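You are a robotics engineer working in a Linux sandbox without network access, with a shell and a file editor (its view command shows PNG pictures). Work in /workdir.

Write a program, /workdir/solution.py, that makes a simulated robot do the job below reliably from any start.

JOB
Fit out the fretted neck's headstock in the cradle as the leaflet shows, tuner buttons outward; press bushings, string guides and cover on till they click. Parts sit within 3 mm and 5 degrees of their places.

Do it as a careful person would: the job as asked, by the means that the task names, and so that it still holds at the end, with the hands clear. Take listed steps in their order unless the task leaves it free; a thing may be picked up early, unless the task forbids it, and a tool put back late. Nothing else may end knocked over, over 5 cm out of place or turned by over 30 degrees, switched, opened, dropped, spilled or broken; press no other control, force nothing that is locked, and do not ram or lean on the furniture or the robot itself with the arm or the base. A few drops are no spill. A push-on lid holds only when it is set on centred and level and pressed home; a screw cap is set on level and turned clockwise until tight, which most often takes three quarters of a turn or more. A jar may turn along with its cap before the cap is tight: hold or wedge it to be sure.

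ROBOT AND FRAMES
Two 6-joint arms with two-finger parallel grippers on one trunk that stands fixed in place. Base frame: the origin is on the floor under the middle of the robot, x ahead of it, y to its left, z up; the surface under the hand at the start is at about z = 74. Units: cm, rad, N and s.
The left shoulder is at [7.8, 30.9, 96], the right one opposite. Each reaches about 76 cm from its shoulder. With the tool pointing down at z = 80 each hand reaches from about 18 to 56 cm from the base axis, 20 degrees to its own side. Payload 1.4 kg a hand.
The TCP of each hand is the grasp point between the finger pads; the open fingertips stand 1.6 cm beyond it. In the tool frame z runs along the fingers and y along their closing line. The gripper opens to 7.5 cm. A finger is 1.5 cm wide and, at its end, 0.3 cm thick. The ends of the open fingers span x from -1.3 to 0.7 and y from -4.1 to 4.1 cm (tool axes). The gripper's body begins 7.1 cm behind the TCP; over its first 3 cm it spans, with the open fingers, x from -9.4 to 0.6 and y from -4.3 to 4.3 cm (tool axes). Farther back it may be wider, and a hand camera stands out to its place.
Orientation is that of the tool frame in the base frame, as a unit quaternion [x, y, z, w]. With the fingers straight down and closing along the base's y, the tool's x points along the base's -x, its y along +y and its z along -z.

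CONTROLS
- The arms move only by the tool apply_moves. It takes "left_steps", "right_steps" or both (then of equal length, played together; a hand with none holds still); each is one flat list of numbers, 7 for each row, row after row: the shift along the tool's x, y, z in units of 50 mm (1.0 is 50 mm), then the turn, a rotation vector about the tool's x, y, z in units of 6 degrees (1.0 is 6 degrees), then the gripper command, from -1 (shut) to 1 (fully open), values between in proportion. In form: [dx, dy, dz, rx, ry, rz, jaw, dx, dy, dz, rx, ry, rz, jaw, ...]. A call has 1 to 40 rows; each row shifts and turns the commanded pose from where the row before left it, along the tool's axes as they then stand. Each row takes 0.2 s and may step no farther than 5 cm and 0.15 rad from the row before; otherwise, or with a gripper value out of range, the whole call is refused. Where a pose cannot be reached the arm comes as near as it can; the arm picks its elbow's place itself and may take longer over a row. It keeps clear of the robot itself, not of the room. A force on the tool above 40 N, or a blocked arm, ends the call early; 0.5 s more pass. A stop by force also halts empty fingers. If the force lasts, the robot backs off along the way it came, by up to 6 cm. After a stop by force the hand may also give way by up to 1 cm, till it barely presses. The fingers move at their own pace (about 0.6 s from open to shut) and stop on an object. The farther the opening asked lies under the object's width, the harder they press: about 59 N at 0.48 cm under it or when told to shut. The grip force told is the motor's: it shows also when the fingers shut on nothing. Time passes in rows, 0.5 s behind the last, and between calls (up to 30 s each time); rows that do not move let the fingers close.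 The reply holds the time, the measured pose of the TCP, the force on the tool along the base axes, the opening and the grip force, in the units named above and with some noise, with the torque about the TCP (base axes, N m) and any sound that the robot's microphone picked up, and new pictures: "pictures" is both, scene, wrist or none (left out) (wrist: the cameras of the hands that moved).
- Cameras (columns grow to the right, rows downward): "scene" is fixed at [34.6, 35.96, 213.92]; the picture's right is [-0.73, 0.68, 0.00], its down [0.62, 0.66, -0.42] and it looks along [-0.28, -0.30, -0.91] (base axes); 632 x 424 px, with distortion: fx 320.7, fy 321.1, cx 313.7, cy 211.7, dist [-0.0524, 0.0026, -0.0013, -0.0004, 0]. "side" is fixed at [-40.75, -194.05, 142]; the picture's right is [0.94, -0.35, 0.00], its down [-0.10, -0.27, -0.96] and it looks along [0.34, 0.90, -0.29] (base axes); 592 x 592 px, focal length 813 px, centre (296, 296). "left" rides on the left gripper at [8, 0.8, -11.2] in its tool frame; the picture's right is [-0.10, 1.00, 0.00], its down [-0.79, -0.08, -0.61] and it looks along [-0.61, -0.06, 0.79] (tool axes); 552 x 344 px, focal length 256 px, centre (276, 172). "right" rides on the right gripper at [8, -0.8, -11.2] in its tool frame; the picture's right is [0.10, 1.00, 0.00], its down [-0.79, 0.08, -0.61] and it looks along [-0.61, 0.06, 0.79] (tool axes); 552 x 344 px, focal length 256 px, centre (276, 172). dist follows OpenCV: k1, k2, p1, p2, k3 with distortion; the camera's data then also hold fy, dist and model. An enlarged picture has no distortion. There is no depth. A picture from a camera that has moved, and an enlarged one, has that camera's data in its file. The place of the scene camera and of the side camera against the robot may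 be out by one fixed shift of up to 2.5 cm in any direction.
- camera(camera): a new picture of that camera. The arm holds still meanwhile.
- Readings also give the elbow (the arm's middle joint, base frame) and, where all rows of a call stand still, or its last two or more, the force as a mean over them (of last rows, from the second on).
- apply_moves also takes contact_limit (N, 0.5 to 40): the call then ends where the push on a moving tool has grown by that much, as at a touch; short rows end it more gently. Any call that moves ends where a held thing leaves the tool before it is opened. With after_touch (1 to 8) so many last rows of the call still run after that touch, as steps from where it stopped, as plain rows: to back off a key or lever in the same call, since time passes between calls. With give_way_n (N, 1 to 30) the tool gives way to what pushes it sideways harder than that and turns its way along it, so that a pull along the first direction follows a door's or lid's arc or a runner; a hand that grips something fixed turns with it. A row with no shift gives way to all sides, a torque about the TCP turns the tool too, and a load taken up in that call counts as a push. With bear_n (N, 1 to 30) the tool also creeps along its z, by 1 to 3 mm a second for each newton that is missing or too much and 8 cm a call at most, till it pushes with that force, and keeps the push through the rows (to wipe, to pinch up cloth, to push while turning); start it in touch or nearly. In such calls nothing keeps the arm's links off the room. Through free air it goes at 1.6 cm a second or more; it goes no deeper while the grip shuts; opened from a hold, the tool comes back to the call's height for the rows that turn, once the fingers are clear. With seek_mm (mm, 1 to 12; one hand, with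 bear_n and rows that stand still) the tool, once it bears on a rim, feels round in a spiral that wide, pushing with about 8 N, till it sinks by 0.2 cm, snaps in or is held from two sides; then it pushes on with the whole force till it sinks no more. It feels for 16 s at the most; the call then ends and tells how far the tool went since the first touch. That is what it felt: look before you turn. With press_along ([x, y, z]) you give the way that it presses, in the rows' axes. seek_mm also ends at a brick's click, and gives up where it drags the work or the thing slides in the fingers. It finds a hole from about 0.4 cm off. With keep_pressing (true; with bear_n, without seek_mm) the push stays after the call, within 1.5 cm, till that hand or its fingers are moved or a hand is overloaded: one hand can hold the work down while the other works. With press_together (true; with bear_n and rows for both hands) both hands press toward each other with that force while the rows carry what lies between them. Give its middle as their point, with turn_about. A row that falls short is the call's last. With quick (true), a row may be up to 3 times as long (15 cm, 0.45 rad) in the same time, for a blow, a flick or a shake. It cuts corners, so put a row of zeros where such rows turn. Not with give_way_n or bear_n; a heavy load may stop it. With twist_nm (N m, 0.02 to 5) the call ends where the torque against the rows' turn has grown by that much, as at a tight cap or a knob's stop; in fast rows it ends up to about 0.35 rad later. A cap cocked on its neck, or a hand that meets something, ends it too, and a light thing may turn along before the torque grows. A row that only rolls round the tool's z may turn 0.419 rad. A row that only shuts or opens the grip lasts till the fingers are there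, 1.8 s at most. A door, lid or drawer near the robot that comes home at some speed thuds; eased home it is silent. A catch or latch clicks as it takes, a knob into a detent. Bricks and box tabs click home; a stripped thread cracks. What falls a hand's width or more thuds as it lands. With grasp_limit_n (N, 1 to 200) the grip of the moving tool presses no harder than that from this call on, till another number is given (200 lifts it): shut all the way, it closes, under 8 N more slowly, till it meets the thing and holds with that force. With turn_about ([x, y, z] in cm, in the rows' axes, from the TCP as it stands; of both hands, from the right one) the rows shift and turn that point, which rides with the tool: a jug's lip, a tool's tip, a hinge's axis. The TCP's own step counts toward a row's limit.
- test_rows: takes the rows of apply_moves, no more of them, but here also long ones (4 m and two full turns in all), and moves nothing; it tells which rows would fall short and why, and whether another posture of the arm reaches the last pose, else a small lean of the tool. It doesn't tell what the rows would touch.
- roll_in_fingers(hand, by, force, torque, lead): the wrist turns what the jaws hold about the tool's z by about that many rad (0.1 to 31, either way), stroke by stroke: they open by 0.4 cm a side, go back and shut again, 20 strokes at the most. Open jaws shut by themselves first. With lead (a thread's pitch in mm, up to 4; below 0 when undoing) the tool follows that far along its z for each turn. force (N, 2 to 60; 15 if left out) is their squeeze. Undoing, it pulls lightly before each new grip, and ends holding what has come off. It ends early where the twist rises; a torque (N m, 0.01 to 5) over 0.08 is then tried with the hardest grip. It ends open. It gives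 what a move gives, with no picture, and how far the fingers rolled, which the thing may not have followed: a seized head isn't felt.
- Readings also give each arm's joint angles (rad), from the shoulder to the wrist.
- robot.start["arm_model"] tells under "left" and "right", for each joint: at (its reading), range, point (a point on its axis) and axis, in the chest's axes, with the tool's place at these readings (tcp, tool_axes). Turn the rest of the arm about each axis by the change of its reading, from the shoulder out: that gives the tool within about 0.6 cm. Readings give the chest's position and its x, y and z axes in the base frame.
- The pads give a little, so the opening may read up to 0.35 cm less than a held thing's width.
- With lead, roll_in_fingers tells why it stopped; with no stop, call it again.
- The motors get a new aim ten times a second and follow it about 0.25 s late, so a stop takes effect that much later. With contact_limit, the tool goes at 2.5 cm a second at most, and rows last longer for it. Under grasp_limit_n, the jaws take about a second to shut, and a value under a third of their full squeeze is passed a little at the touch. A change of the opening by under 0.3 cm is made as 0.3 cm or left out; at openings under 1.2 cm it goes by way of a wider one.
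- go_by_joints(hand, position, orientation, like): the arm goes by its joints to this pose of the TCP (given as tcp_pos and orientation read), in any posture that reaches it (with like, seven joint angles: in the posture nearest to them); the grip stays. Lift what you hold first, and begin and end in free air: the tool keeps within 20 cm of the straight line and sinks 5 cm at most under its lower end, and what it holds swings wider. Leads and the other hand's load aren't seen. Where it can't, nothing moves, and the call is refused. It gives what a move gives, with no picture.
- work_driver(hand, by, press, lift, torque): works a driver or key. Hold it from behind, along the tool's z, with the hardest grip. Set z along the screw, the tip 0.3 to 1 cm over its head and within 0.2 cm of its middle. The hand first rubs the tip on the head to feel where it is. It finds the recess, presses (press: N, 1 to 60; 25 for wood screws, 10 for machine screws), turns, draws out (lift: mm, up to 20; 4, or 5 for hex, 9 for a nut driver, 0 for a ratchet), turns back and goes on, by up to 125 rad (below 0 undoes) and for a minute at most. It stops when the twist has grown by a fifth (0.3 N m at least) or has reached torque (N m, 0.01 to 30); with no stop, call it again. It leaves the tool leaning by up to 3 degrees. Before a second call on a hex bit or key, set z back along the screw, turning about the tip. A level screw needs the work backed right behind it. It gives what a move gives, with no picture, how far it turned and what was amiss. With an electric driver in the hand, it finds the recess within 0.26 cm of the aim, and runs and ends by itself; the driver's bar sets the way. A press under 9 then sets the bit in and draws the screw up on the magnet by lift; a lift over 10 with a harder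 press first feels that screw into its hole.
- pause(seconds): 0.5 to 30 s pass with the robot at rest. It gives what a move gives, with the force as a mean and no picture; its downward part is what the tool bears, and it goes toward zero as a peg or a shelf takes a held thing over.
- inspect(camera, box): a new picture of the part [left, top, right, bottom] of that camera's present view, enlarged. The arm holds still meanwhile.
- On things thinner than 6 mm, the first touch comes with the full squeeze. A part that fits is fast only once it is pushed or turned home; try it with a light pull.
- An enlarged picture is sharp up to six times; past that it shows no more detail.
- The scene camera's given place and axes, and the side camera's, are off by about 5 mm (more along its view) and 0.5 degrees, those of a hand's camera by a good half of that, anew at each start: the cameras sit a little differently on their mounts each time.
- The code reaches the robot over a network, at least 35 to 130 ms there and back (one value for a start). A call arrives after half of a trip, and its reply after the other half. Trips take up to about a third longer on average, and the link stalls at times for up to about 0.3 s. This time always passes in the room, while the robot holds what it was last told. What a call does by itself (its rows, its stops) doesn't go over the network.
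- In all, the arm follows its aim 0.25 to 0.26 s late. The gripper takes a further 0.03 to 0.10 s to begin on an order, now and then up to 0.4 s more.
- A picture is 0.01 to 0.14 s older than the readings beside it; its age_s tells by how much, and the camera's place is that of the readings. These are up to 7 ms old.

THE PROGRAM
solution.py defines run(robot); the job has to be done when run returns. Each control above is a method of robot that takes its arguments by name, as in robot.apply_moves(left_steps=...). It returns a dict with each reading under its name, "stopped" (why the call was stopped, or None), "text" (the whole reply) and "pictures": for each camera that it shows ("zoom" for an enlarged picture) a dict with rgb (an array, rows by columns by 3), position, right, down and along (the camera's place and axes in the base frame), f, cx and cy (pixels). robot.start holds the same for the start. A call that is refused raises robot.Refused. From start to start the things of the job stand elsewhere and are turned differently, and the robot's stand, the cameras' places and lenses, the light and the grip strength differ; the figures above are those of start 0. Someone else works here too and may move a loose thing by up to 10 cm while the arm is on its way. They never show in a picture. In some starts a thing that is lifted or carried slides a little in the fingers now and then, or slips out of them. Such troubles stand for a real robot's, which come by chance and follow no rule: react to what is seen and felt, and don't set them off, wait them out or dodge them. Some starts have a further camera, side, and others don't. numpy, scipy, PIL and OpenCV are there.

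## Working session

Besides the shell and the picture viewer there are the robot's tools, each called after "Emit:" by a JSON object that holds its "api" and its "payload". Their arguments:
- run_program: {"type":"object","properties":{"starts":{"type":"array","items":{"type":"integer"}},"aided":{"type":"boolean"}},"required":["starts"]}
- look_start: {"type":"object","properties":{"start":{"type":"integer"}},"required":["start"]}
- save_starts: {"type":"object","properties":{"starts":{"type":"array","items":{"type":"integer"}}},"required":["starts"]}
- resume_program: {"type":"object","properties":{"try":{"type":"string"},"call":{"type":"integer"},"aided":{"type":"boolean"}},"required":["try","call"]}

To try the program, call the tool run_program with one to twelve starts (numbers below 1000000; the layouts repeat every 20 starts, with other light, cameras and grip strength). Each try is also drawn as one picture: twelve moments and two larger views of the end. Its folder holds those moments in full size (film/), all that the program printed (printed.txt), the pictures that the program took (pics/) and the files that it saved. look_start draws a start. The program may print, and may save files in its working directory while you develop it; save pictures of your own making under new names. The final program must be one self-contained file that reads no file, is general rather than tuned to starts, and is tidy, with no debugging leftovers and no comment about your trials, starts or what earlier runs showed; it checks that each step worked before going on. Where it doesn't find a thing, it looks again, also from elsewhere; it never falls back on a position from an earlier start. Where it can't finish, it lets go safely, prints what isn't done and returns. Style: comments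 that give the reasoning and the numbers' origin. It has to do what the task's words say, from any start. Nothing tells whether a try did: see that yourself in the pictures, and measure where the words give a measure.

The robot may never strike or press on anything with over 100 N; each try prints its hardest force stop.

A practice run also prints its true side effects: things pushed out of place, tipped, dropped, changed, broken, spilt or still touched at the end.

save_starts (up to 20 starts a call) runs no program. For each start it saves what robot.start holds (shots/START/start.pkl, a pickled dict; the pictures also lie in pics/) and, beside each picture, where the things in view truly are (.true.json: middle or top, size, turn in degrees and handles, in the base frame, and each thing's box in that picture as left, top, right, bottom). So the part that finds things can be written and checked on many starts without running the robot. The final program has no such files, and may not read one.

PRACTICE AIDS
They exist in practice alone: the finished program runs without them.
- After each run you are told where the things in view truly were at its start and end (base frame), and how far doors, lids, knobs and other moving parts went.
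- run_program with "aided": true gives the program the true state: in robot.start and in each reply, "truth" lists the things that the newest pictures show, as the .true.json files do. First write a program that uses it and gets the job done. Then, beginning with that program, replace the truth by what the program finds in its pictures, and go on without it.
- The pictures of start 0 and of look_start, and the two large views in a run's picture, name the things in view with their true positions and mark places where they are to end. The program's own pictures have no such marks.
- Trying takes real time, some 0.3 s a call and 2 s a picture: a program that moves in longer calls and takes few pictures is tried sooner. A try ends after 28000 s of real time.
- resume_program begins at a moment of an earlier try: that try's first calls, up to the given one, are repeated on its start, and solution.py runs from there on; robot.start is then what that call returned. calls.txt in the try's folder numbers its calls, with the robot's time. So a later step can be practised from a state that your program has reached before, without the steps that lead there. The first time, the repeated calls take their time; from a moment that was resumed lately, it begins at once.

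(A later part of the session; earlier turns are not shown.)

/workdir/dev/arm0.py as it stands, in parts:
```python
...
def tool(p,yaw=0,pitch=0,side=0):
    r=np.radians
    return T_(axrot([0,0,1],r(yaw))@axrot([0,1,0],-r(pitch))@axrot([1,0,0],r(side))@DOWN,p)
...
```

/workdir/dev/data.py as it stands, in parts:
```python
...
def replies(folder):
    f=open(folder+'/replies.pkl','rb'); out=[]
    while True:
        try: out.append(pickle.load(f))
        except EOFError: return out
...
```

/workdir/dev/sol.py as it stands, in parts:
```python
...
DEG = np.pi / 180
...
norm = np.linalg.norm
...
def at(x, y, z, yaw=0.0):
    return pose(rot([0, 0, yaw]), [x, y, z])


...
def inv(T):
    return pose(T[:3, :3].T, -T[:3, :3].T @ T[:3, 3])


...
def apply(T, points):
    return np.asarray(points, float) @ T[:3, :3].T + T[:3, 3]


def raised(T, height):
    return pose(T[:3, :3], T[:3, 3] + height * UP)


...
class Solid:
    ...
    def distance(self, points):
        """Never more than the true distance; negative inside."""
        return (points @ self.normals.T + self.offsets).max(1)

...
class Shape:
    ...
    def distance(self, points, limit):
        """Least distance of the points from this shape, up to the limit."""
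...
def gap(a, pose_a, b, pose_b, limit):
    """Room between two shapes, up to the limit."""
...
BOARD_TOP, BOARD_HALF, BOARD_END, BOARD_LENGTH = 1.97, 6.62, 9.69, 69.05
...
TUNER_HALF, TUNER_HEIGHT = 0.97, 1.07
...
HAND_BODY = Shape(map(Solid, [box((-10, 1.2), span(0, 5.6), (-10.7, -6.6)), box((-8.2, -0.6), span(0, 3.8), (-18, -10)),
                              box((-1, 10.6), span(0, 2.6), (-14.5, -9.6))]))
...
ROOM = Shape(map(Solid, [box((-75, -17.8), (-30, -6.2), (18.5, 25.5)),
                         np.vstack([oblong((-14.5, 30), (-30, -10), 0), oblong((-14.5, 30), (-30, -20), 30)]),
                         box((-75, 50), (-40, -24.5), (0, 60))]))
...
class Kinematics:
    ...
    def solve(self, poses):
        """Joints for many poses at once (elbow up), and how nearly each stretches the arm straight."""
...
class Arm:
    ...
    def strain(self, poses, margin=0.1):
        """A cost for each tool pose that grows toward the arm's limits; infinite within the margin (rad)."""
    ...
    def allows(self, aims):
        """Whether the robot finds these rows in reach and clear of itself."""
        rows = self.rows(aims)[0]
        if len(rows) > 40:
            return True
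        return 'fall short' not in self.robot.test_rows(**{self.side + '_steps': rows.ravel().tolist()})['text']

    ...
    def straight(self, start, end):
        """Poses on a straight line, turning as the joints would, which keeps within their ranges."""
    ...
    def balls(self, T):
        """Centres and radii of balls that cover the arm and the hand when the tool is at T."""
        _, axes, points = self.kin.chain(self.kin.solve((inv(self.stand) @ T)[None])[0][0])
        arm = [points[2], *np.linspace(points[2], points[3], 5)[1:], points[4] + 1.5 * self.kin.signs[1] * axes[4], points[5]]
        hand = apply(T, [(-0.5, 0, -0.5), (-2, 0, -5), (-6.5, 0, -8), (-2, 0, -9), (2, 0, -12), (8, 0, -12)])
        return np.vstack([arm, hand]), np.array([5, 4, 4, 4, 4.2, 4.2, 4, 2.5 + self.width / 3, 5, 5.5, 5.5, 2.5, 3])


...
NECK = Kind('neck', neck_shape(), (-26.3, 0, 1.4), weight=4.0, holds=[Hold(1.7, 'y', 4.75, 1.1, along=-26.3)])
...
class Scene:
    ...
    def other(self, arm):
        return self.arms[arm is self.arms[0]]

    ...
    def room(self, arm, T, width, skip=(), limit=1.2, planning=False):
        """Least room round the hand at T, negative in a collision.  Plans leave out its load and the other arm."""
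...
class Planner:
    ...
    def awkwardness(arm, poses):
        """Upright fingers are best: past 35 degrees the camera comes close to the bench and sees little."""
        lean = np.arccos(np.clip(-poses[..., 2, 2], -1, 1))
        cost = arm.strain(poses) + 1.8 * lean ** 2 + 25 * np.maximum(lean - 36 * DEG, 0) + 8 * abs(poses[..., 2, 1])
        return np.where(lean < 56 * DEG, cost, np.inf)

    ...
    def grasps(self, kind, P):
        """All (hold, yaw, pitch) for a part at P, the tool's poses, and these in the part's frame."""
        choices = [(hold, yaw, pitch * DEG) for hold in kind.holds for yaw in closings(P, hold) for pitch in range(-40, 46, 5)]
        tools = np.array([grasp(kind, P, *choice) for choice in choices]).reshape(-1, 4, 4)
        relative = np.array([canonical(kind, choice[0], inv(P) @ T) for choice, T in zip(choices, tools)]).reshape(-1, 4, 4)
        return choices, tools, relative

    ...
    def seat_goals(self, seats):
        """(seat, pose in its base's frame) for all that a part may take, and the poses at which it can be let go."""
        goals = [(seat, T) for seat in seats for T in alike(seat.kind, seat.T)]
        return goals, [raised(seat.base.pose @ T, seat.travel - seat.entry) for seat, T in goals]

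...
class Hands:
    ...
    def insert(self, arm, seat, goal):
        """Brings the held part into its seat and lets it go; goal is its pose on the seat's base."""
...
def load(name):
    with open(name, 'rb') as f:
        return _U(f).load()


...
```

View /workdir/v/a.png

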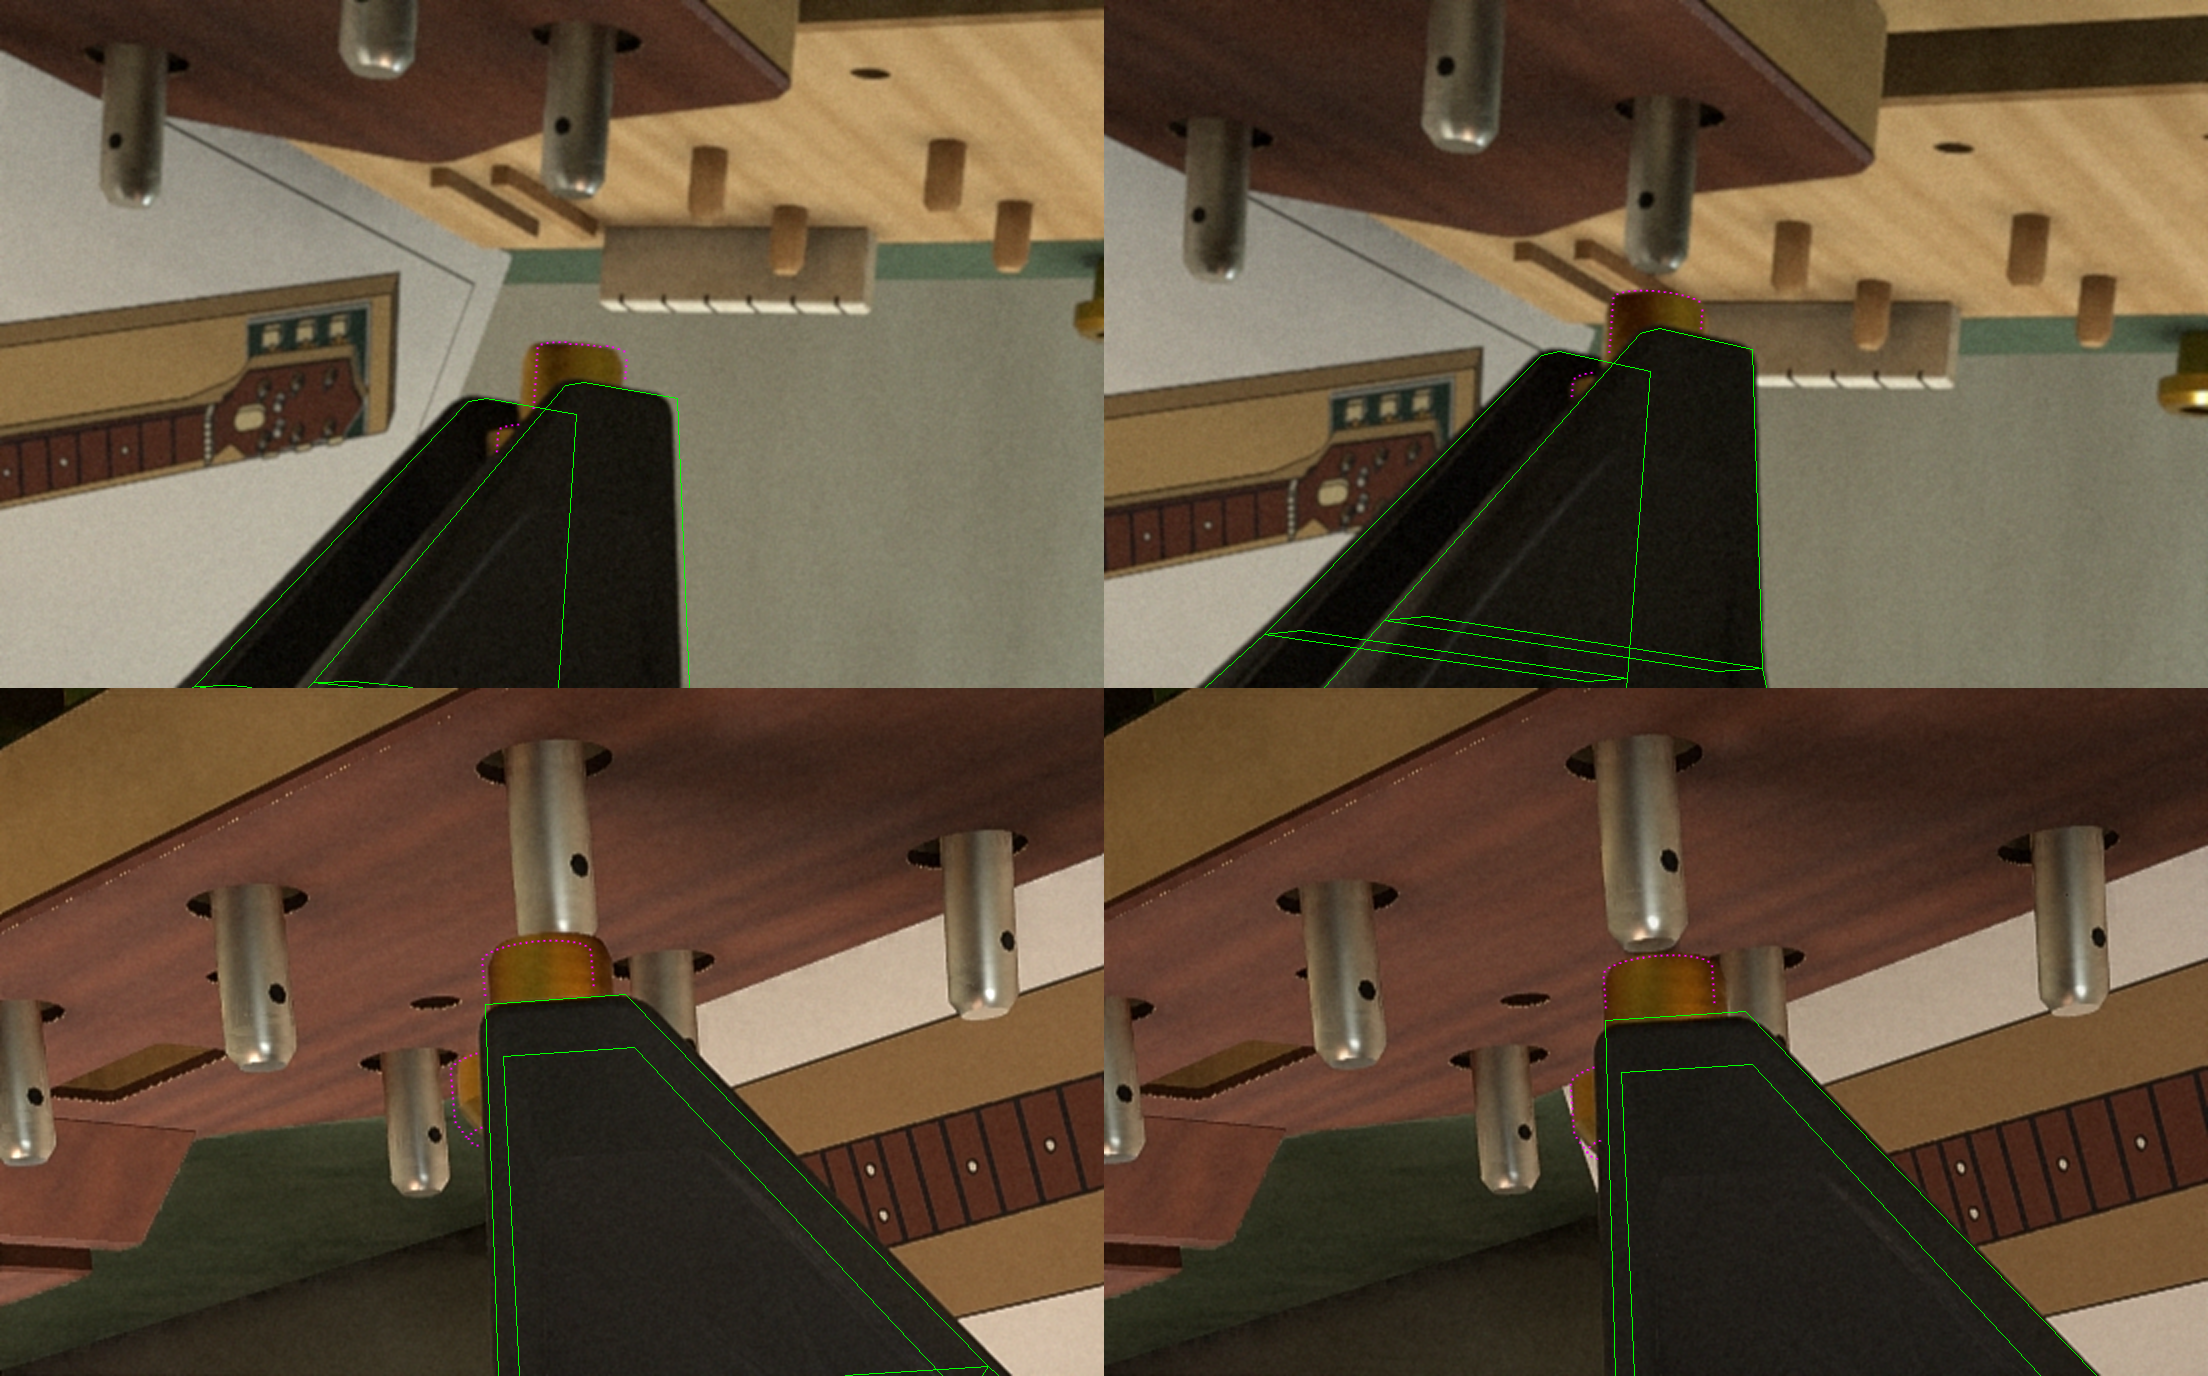

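```bash
cd /workdir && cat > /tmp/n1.py <<'E'
import sys; sys.path.insert(0,'/workdir/dev')
from data import *
np.set_printoptions(precision=2, suppress=True, linewidth=200)
J=load(sorted(glob.glob('runs/019_start1/ck/*.pkl'))[-1]); S=J.scene; Pl=J.planner
print(S.cradle.T[:3,3], S.neck.T[:3,3])
seats=[s for s in J.seats if s.kind is NECK]
goals,poses=Pl.seat_goals(seats); part=S.neck
choices,tools,rel=Pl.grasps(NECK,part.pose)
ends=np.array(poses)@rel[:,None]
arm=S.arms[1]
for i,c in enumerate(choices):
    a=Pl.awkwardness(arm,tools[i]); b=Pl.awkwardness(arm,ends[i,0])
    q,st=arm.kin.solve((inv(arm.stand)@ends[i,0])[None])
    print('yaw %.0f pitch %.0f'%(c[1]/DEG,c[2]/DEG),a,b,'stretch %.3f'%st[0],q[0],'room %.2f %.2f'%(S.room(arm,tools[i],5.8,[part],planning=True),S.room(arm,ends[i,0],5.4,[part],planning=True)))
print(arm.kin.limits.T)
E
python3 /tmp/n1.py
```

```text
[58.15  7.89 73.98] [44.79  0.04 74.  ]
yaw -268 pitch -40 2.940851489055153 inf stretch 1.142 [ 0.45  1.57  0.24  1.67  2.19 -1.03] room 0.50 1.20
yaw -268 pitch -35 0.9574325909380537 inf stretch 1.127 [ 0.44  1.54  0.24  1.63  2.12 -1.08] room 0.78 1.20
yaw -268 pitch -30 0.7501659814257615 inf stretch 1.113 [ 0.42  1.52  0.24  1.6   2.05 -1.12] room 0.78 1.20
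yaw -268 pitch -25 0.5748162403030578 inf stretch 1.099 [ 0.41  1.5   0.24  1.57  1.97 -1.16] room 0.78 1.20
yaw -268 pitch -20 0.43195561567221197 inf stretch 1.086 [ 0.39  1.48  0.24  1.55  1.89 -1.19] room 0.78 1.20
yaw -268 pitch -15 0.32215652312795473 inf stretch 1.074 [ 0.37  1.47  0.24  1.52  1.81 -1.22] room 0.78 0.87
yaw -268 pitch -10 0.24597597443991517 inf stretch 1.062 [ 0.34  1.45  0.24  1.5   1.73 -1.25] room 0.78 0.27
yaw -268 pitch -5 0.2039379247634184 inf stretch 1.051 [ 0.32  1.44  0.24  1.48  1.65 -1.28] room 0.78 -0.30
yaw -268 pitch 0 0.19651406939217556 inf stretch 1.041 [ 0.29  1.43  0.24  1.47  1.57 -1.3 ] room 0.78 -0.82
yaw -268 pitch 5 0.2241616651209471 inf stretch 1.032 [ 0.27  1.43  0.24  1.46  1.48 -1.33] room 0.78 -1.30
yaw -268 pitch 10 0.2872591841754272 inf stretch 1.024 [ 0.24  1.42  0.24  1.44  1.4  -1.35] room 0.78 -1.73
yaw -268 pitch 15 0.3860415191069907 inf stretch 1.016 [ 0.21  1.42  0.24  1.43  1.31 -1.37] room 0.78 -2.12
yaw -268 pitch 20 0.5206409692631163 inf stretch 1.010 [ 0.19  1.42  0.24  1.43  1.22 -1.4 ] room 0.78 -2.46
yaw -268 pitch 25 0.6910876606637094 inf stretch 1.005 [ 0.16  1.42  0.24  1.42  1.13 -1.42] room 0.78 -2.75
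yaw -268 pitch 30 0.8973210155557714 inf stretch 1.000 [ 0.13  1.43  0.24  1.41  1.05 -1.45] room 0.78 -2.98
yaw -268 pitch 35 1.1392131363610243 inf stretch 0.997 [ 0.11  1.36  0.39  1.33  0.96 -1.47] room 0.78 -3.01
yaw -268 pitch 40 3.2261055531347314 inf stretch 0.995 [ 0.08  1.35  0.44  1.31  0.87 -1.5 ] room 0.78 -3.02
yaw -268 pitch 45 5.895134863615539 inf stretch 0.995 [ 0.06  1.36  0.45  1.3   0.78 -1.53] room 0.78 -3.03
yaw -88 pitch -40 2.9883287807065226 inf stretch 1.005 [-0.05  1.56  0.24  1.4   0.87  1.47] room 0.38 0.07
yaw -88 pitch -35 1.0002182318821538 inf stretch 1.001 [-0.03  1.54  0.24  1.4   0.96  1.5 ] room 0.78 -1.30
yaw -88 pitch -30 0.7891729734726696 inf stretch 0.998 [-0.01  1.46  0.35  1.35  1.04  1.53] room 0.78 -2.55
yaw -88 pitch -25 0.6109600928478933 inf stretch 0.997 [0.01 1.42 0.39 1.34 1.13 1.55] room 0.78 -3.04
yaw -88 pitch -20 0.46609913932378577 inf stretch 0.997 [0.03 1.4  0.39 1.35 1.22 1.58] room 0.78 -3.04
yaw -88 pitch -15 0.35509715417281845 inf stretch 0.998 [0.05 1.41 0.35 1.38 1.3  1.6 ] room 0.78 -3.04
yaw -88 pitch -10 0.2784296955123542 inf stretch 1.001 [0.08 1.45 0.24 1.45 1.39 1.63] room 0.78 -3.00
yaw -88 pitch -5 0.23652074352442193 inf stretch 1.004 [0.1  1.44 0.24 1.46 1.48 1.65] room 0.78 -2.81
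yaw -88 pitch 0 0.22972279721694538 inf stretch 1.009 [0.13 1.43 0.24 1.47 1.57 1.68] room 0.78 -2.56
yaw -88 pitch 5 0.25835822035133793 inf stretch 1.015 [0.16 1.42 0.24 1.49 1.65 1.7 ] room 0.78 -2.24
yaw -88 pitch 10 0.3226601546120497 inf stretch 1.022 [0.19 1.42 0.24 1.51 1.74 1.73] room 0.78 -1.86
yaw -88 pitch 15 0.4226977016435048 inf stretch 1.031 [0.21 1.42 0.24 1.53 1.82 1.77] room 0.78 -1.42
yaw -88 pitch 20 0.5584330339695094 inf stretch 1.040 [0.24 1.42 0.24 1.56 1.91 1.8 ] room 0.78 -0.92
yaw -88 pitch 25 0.746849832845609 inf stretch 1.051 [0.27 1.43 0.24 1.59 1.99 1.84] room 0.78 -0.35
yaw -88 pitch 30 1.0956621171638872 inf stretch 1.062 [0.29 1.44 0.24 1.62 2.07 1.88] room 0.78 0.27
yaw -88 pitch 35 1.4916469231566842 inf stretch 1.075 [0.32 1.45 0.24 1.65 2.15 1.92] room 0.78 0.59
yaw -88 pitch 40 3.688005649938236 inf stretch 1.089 [0.34 1.46 0.24 1.69 2.22 1.97] room 0.78 0.59
yaw -88 pitch 45 6.374479158728607 inf stretch 1.104 [0.36 1.48 0.24 1.74 2.3  2.03] room 0.78 0.59
[[-2.58 -1.54  0.03 -1.54  0.03 -2.06]
 [ 3.02  2.06  3.05  1.54  3.11  2.06]]
```

```bash
cd /workdir && cat > /tmp/n3.py <<'E'
import sys; sys.path.insert(0,'/workdir/dev')
from data import *
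np.set_printoptions(precision=2, suppress=True, linewidth=200)
S=load('runs/019_start3/snap/170.pkl')['scene']; arm=S.arms[1]; part=arm.held
goal=raised(S.cradle.T@at(0,0,BOARD_TOP+TUNER_HEIGHT),2.7+1.3)@inv(part.T)
print(arm.tool[:3,3],goal[:3,3], S.room(arm,arm.tool,arm.width), S.room(arm,goal,arm.width))
def detail(T):
    centres,radii=arm.balls(T); local=apply(inv(S.cradle.T),centres[:7])
    o=S.other(arm); oc,orr=o.balls(o.tool)
    return 'armroom',np.array([(s.distance(local)-radii[:7]+0.5).min() for s in ROOM.solids]),'body',round(gap(HAND_BODY,T,ROOM,S.cradle.T,5),2),'other',round((norm(centres[:,None]-oc,axis=2)-radii[:,None]-orr).min(),1),'held',[round(gap(part.shape,T@part.T,t.shape,t.pose,3),1) for t in S.things if t is not part and gap(part.shape,T@part.T,t.shape,t.pose,3)<3]
for h in (0,1.5,3.5):
    top=goal[2,3]+h
    stops=[arm.tool,raised(arm.tool,top-arm.tool[2,3]),raised(goal,h),goal]
    print('h',h)
    for a,b in zip(stops,stops[1:]):
        if abs(a-b).max()>0.01:
            for P in arm.straight(a,b): print(P[:3,3],'%.2f'%S.room(arm,P,arm.width),arm.strain(P,0.01),*detail(P))
E
python3 /tmp/n3.py; grep -n "test_rows" runs/019_start3/calls.txt | tail -3; python3 - <<'E'
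import sys; sys.path.insert(0,'/workdir/dev')
from data import *
for c,n,k,r in replies('/workdir/runs/019_start3')[512:]: print(c,n,r['text'][:200] if n=='test_rows' else '')
E
```

```text
[ 37.91 -36.12  77.97] [ 53.18 -29.16  83.27] 1.2 1.050530131100256
h 0
[ 37.91 -36.12  79.74] 1.20 0.3057709670126586 armroom [12.52 21.14 30.82] body 5 other 11.2 held [np.float64(2.3)]
[ 37.91 -36.12  81.51] 1.20 0.3057905528191901 armroom [12.51 21.7  30.81] body 5 other 11.0 held []
[ 37.91 -36.12  83.27] 1.20 0.30581896743200043 armroom [12.5  22.25 30.8 ] body 5 other 11.0 held []
[ 40.09 -35.13  83.27] 1.20 0.2994561107701989 armroom [10.33 20.17 28.63] body 5 other 10.5 held []
[ 42.27 -34.13  83.27] 1.20 0.293915537347675 armroom [ 8.15 18.09 26.45] body 5 other 10.3 held []
[ 44.46 -33.14  83.27] 1.20 0.28905234075193464 armroom [ 5.97 16.   24.27] body 5 other 10.1 held [np.float64(2.7), np.float64(2.2), np.float64(2.1)]
[ 46.64 -32.15  83.27] 1.20 0.28476008056044094 armroom [ 3.79 13.92 22.09] body 5 other 9.7 held [np.float64(2.7), np.float64(1.3), np.float64(1.3), np.float64(1.3)]
[ 48.82 -31.15  83.27] 1.20 0.2809544701376611 armroom [ 1.61 11.84 19.91] body 4.97 other 9.7 held [np.float64(2.6), np.float64(2.8), np.float64(2.6), np.float64(1.3), np.float64(1.3), np.float64(2.6), np.float64(1.3)]
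[ 51.   -30.16  83.27] 0.13 0.2775680159419024 armroom [-0.57  9.76 17.73] body 2.79 other 9.1 held [np.float64(2.7), np.float64(1.3), np.float64(1.3), np.float64(1.3), np.float64(1.3), np.float64(1.3), np.float64(1.3)]
[ 53.18 -29.16  83.27] 1.05 0.9814515303842621 armroom [ 0.35  7.68 15.55] body 0.6 other 8.6 held [np.float64(2.7), np.float64(1.3), np.float64(1.3), np.float64(1.3), np.float64(1.3), np.float64(1.3), np.float64(1.3)]
h 1.5
[ 37.91 -36.12  80.24] 1.20 0.30577651245258447 armroom [12.51 21.3  30.81] body 5 other 11.1 held [np.float64(2.8)]
[ 37.91 -36.12  82.51] 1.20 0.3058016377805898 armroom [12.51 22.01 30.81] body 5 other 11.0 held []
[ 37.91 -36.12  84.77] 1.20 0.30583558679911627 armroom [12.5  22.72 30.8 ] body 5 other 11.2 held []
[ 40.09 -35.13  84.77] 1.20 0.29947281457245706 armroom [10.32 20.64 28.62] body 5 other 10.6 held []
[ 42.27 -34.13  84.77] 1.20 0.2939321664148794 armroom [ 8.15 18.55 26.45] body 5 other 10.4 held []
[ 44.46 -33.14  84.77] 1.20 0.28906879095797705 armroom [ 5.97 16.47 24.27] body 5 other 10.4 held [np.float64(2.9), np.float64(2.8)]
[ 46.64 -32.15  84.77] 1.20 0.2847762856489231 armroom [ 3.79 14.39 22.09] body 5 other 10.0 held [np.float64(2.8), np.float64(2.8), np.float64(2.8)]
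[ 48.82 -31.15  84.77] 1.20 0.2809703897732695 armroom [ 1.61 12.31 19.91] body 4.96 other 9.9 held [np.float64(2.9), np.float64(2.8), np.float64(2.8), np.float64(2.8), np.float64(2.8), np.float64(2.8)]
[ 51.   -30.16  84.77] 0.13 0.27758362765444333 armroom [-0.57 10.23 17.73] body 2.79 other 9.4 held [np.float64(2.8), np.float64(2.8), np.float64(2.8), np.float64(2.8), np.float64(2.8), np.float64(2.8)]
[ 53.18 -29.16  84.77] 1.05 1.1967541932599628 armroom [ 0.35  8.14 15.55] body 0.61 other 8.8 held [np.float64(2.8), np.float64(2.8), np.float64(2.8), np.float64(2.8), np.float64(2.8), np.float64(2.8)]
[ 53.18 -29.16  83.27] 1.05 0.9814515303842621 armroom [ 0.35  7.68 15.55] body 0.6 other 8.6 held [np.float64(2.7), np.float64(1.3), np.float64(1.3), np.float64(1.3), np.float64(1.3), np.float64(1.3), np.float64(1.3)]
h 3.5
[ 37.91 -36.12  80.17] 1.20 0.30577577417479246 armroom [12.51 21.28 30.81] body 5 other 11.1 held [np.float64(2.8)]
[ 37.91 -36.12  82.37] 1.20 0.30580016209663347 armroom [12.51 21.97 30.81] body 5 other 11.0 held []
[ 37.91 -36.12  84.57] 1.20 0.3058245358240923 armroom [12.5  22.65 30.8 ] body 5 other 11.1 held []
[ 37.91 -36.12  86.77] 1.20 0.305857735185341 armroom [12.49 23.34 30.79] body 5 other 11.5 held []
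[ 40.09 -35.13  86.77] 1.20 0.29949507630953953 armroom [10.31 21.26 28.61] body 5 other 11.0 held []
[ 42.27 -34.13  86.77] 1.20 0.2939543292657929 armroom [ 8.14 19.18 26.44] body 5 other 10.8 held []
[ 44.46 -33.14  86.77] 1.20 0.28909071604600006 armroom [ 5.96 17.1  24.26] body 5 other 10.8 held []
[ 46.64 -32.15  86.77] 1.20 0.28479788457537525 armroom [ 3.78 15.02 22.08] body 5 other 10.5 held []
[ 48.82 -31.15  86.77] 1.20 0.280991608695516 armroom [ 1.6  12.94 19.9 ] body 4.95 other 10.3 held []
[ 51.   -30.16  86.77] 0.12 0.4864170802370117 armroom [-0.58 10.85 17.72] body 2.79 other 9.8 held []
[ 53.18 -29.16  86.77] 1.05 1.518101629451007 armroom [ 0.35  8.77 15.54] body 0.61 other 9.2 held []
[ 53.18 -29.16  85.02] 1.05 1.2344276997600416 armroom [ 0.35  8.22 15.55] body 0.61 other 8.9 held []
[ 53.18 -29.16  83.27] 1.05 0.9814515303842621 armroom [ 0.35  7.68 15.55] body 0.6 other 8.6 held [np.float64(2.7), np.float64(1.3), np.float64(1.3), np.float64(1.3), np.float64(1.3), np.float64(1.3), np.float64(1.3)]
497:497 635.3 s test_rows
501:501 646.4 s test_rows
514:514 659.5 s test_rows
513 inspect 
514 test_rows every row is in reach
515 apply_moves 
516 apply_moves 
517 apply_moves 
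518 apply_moves 
```

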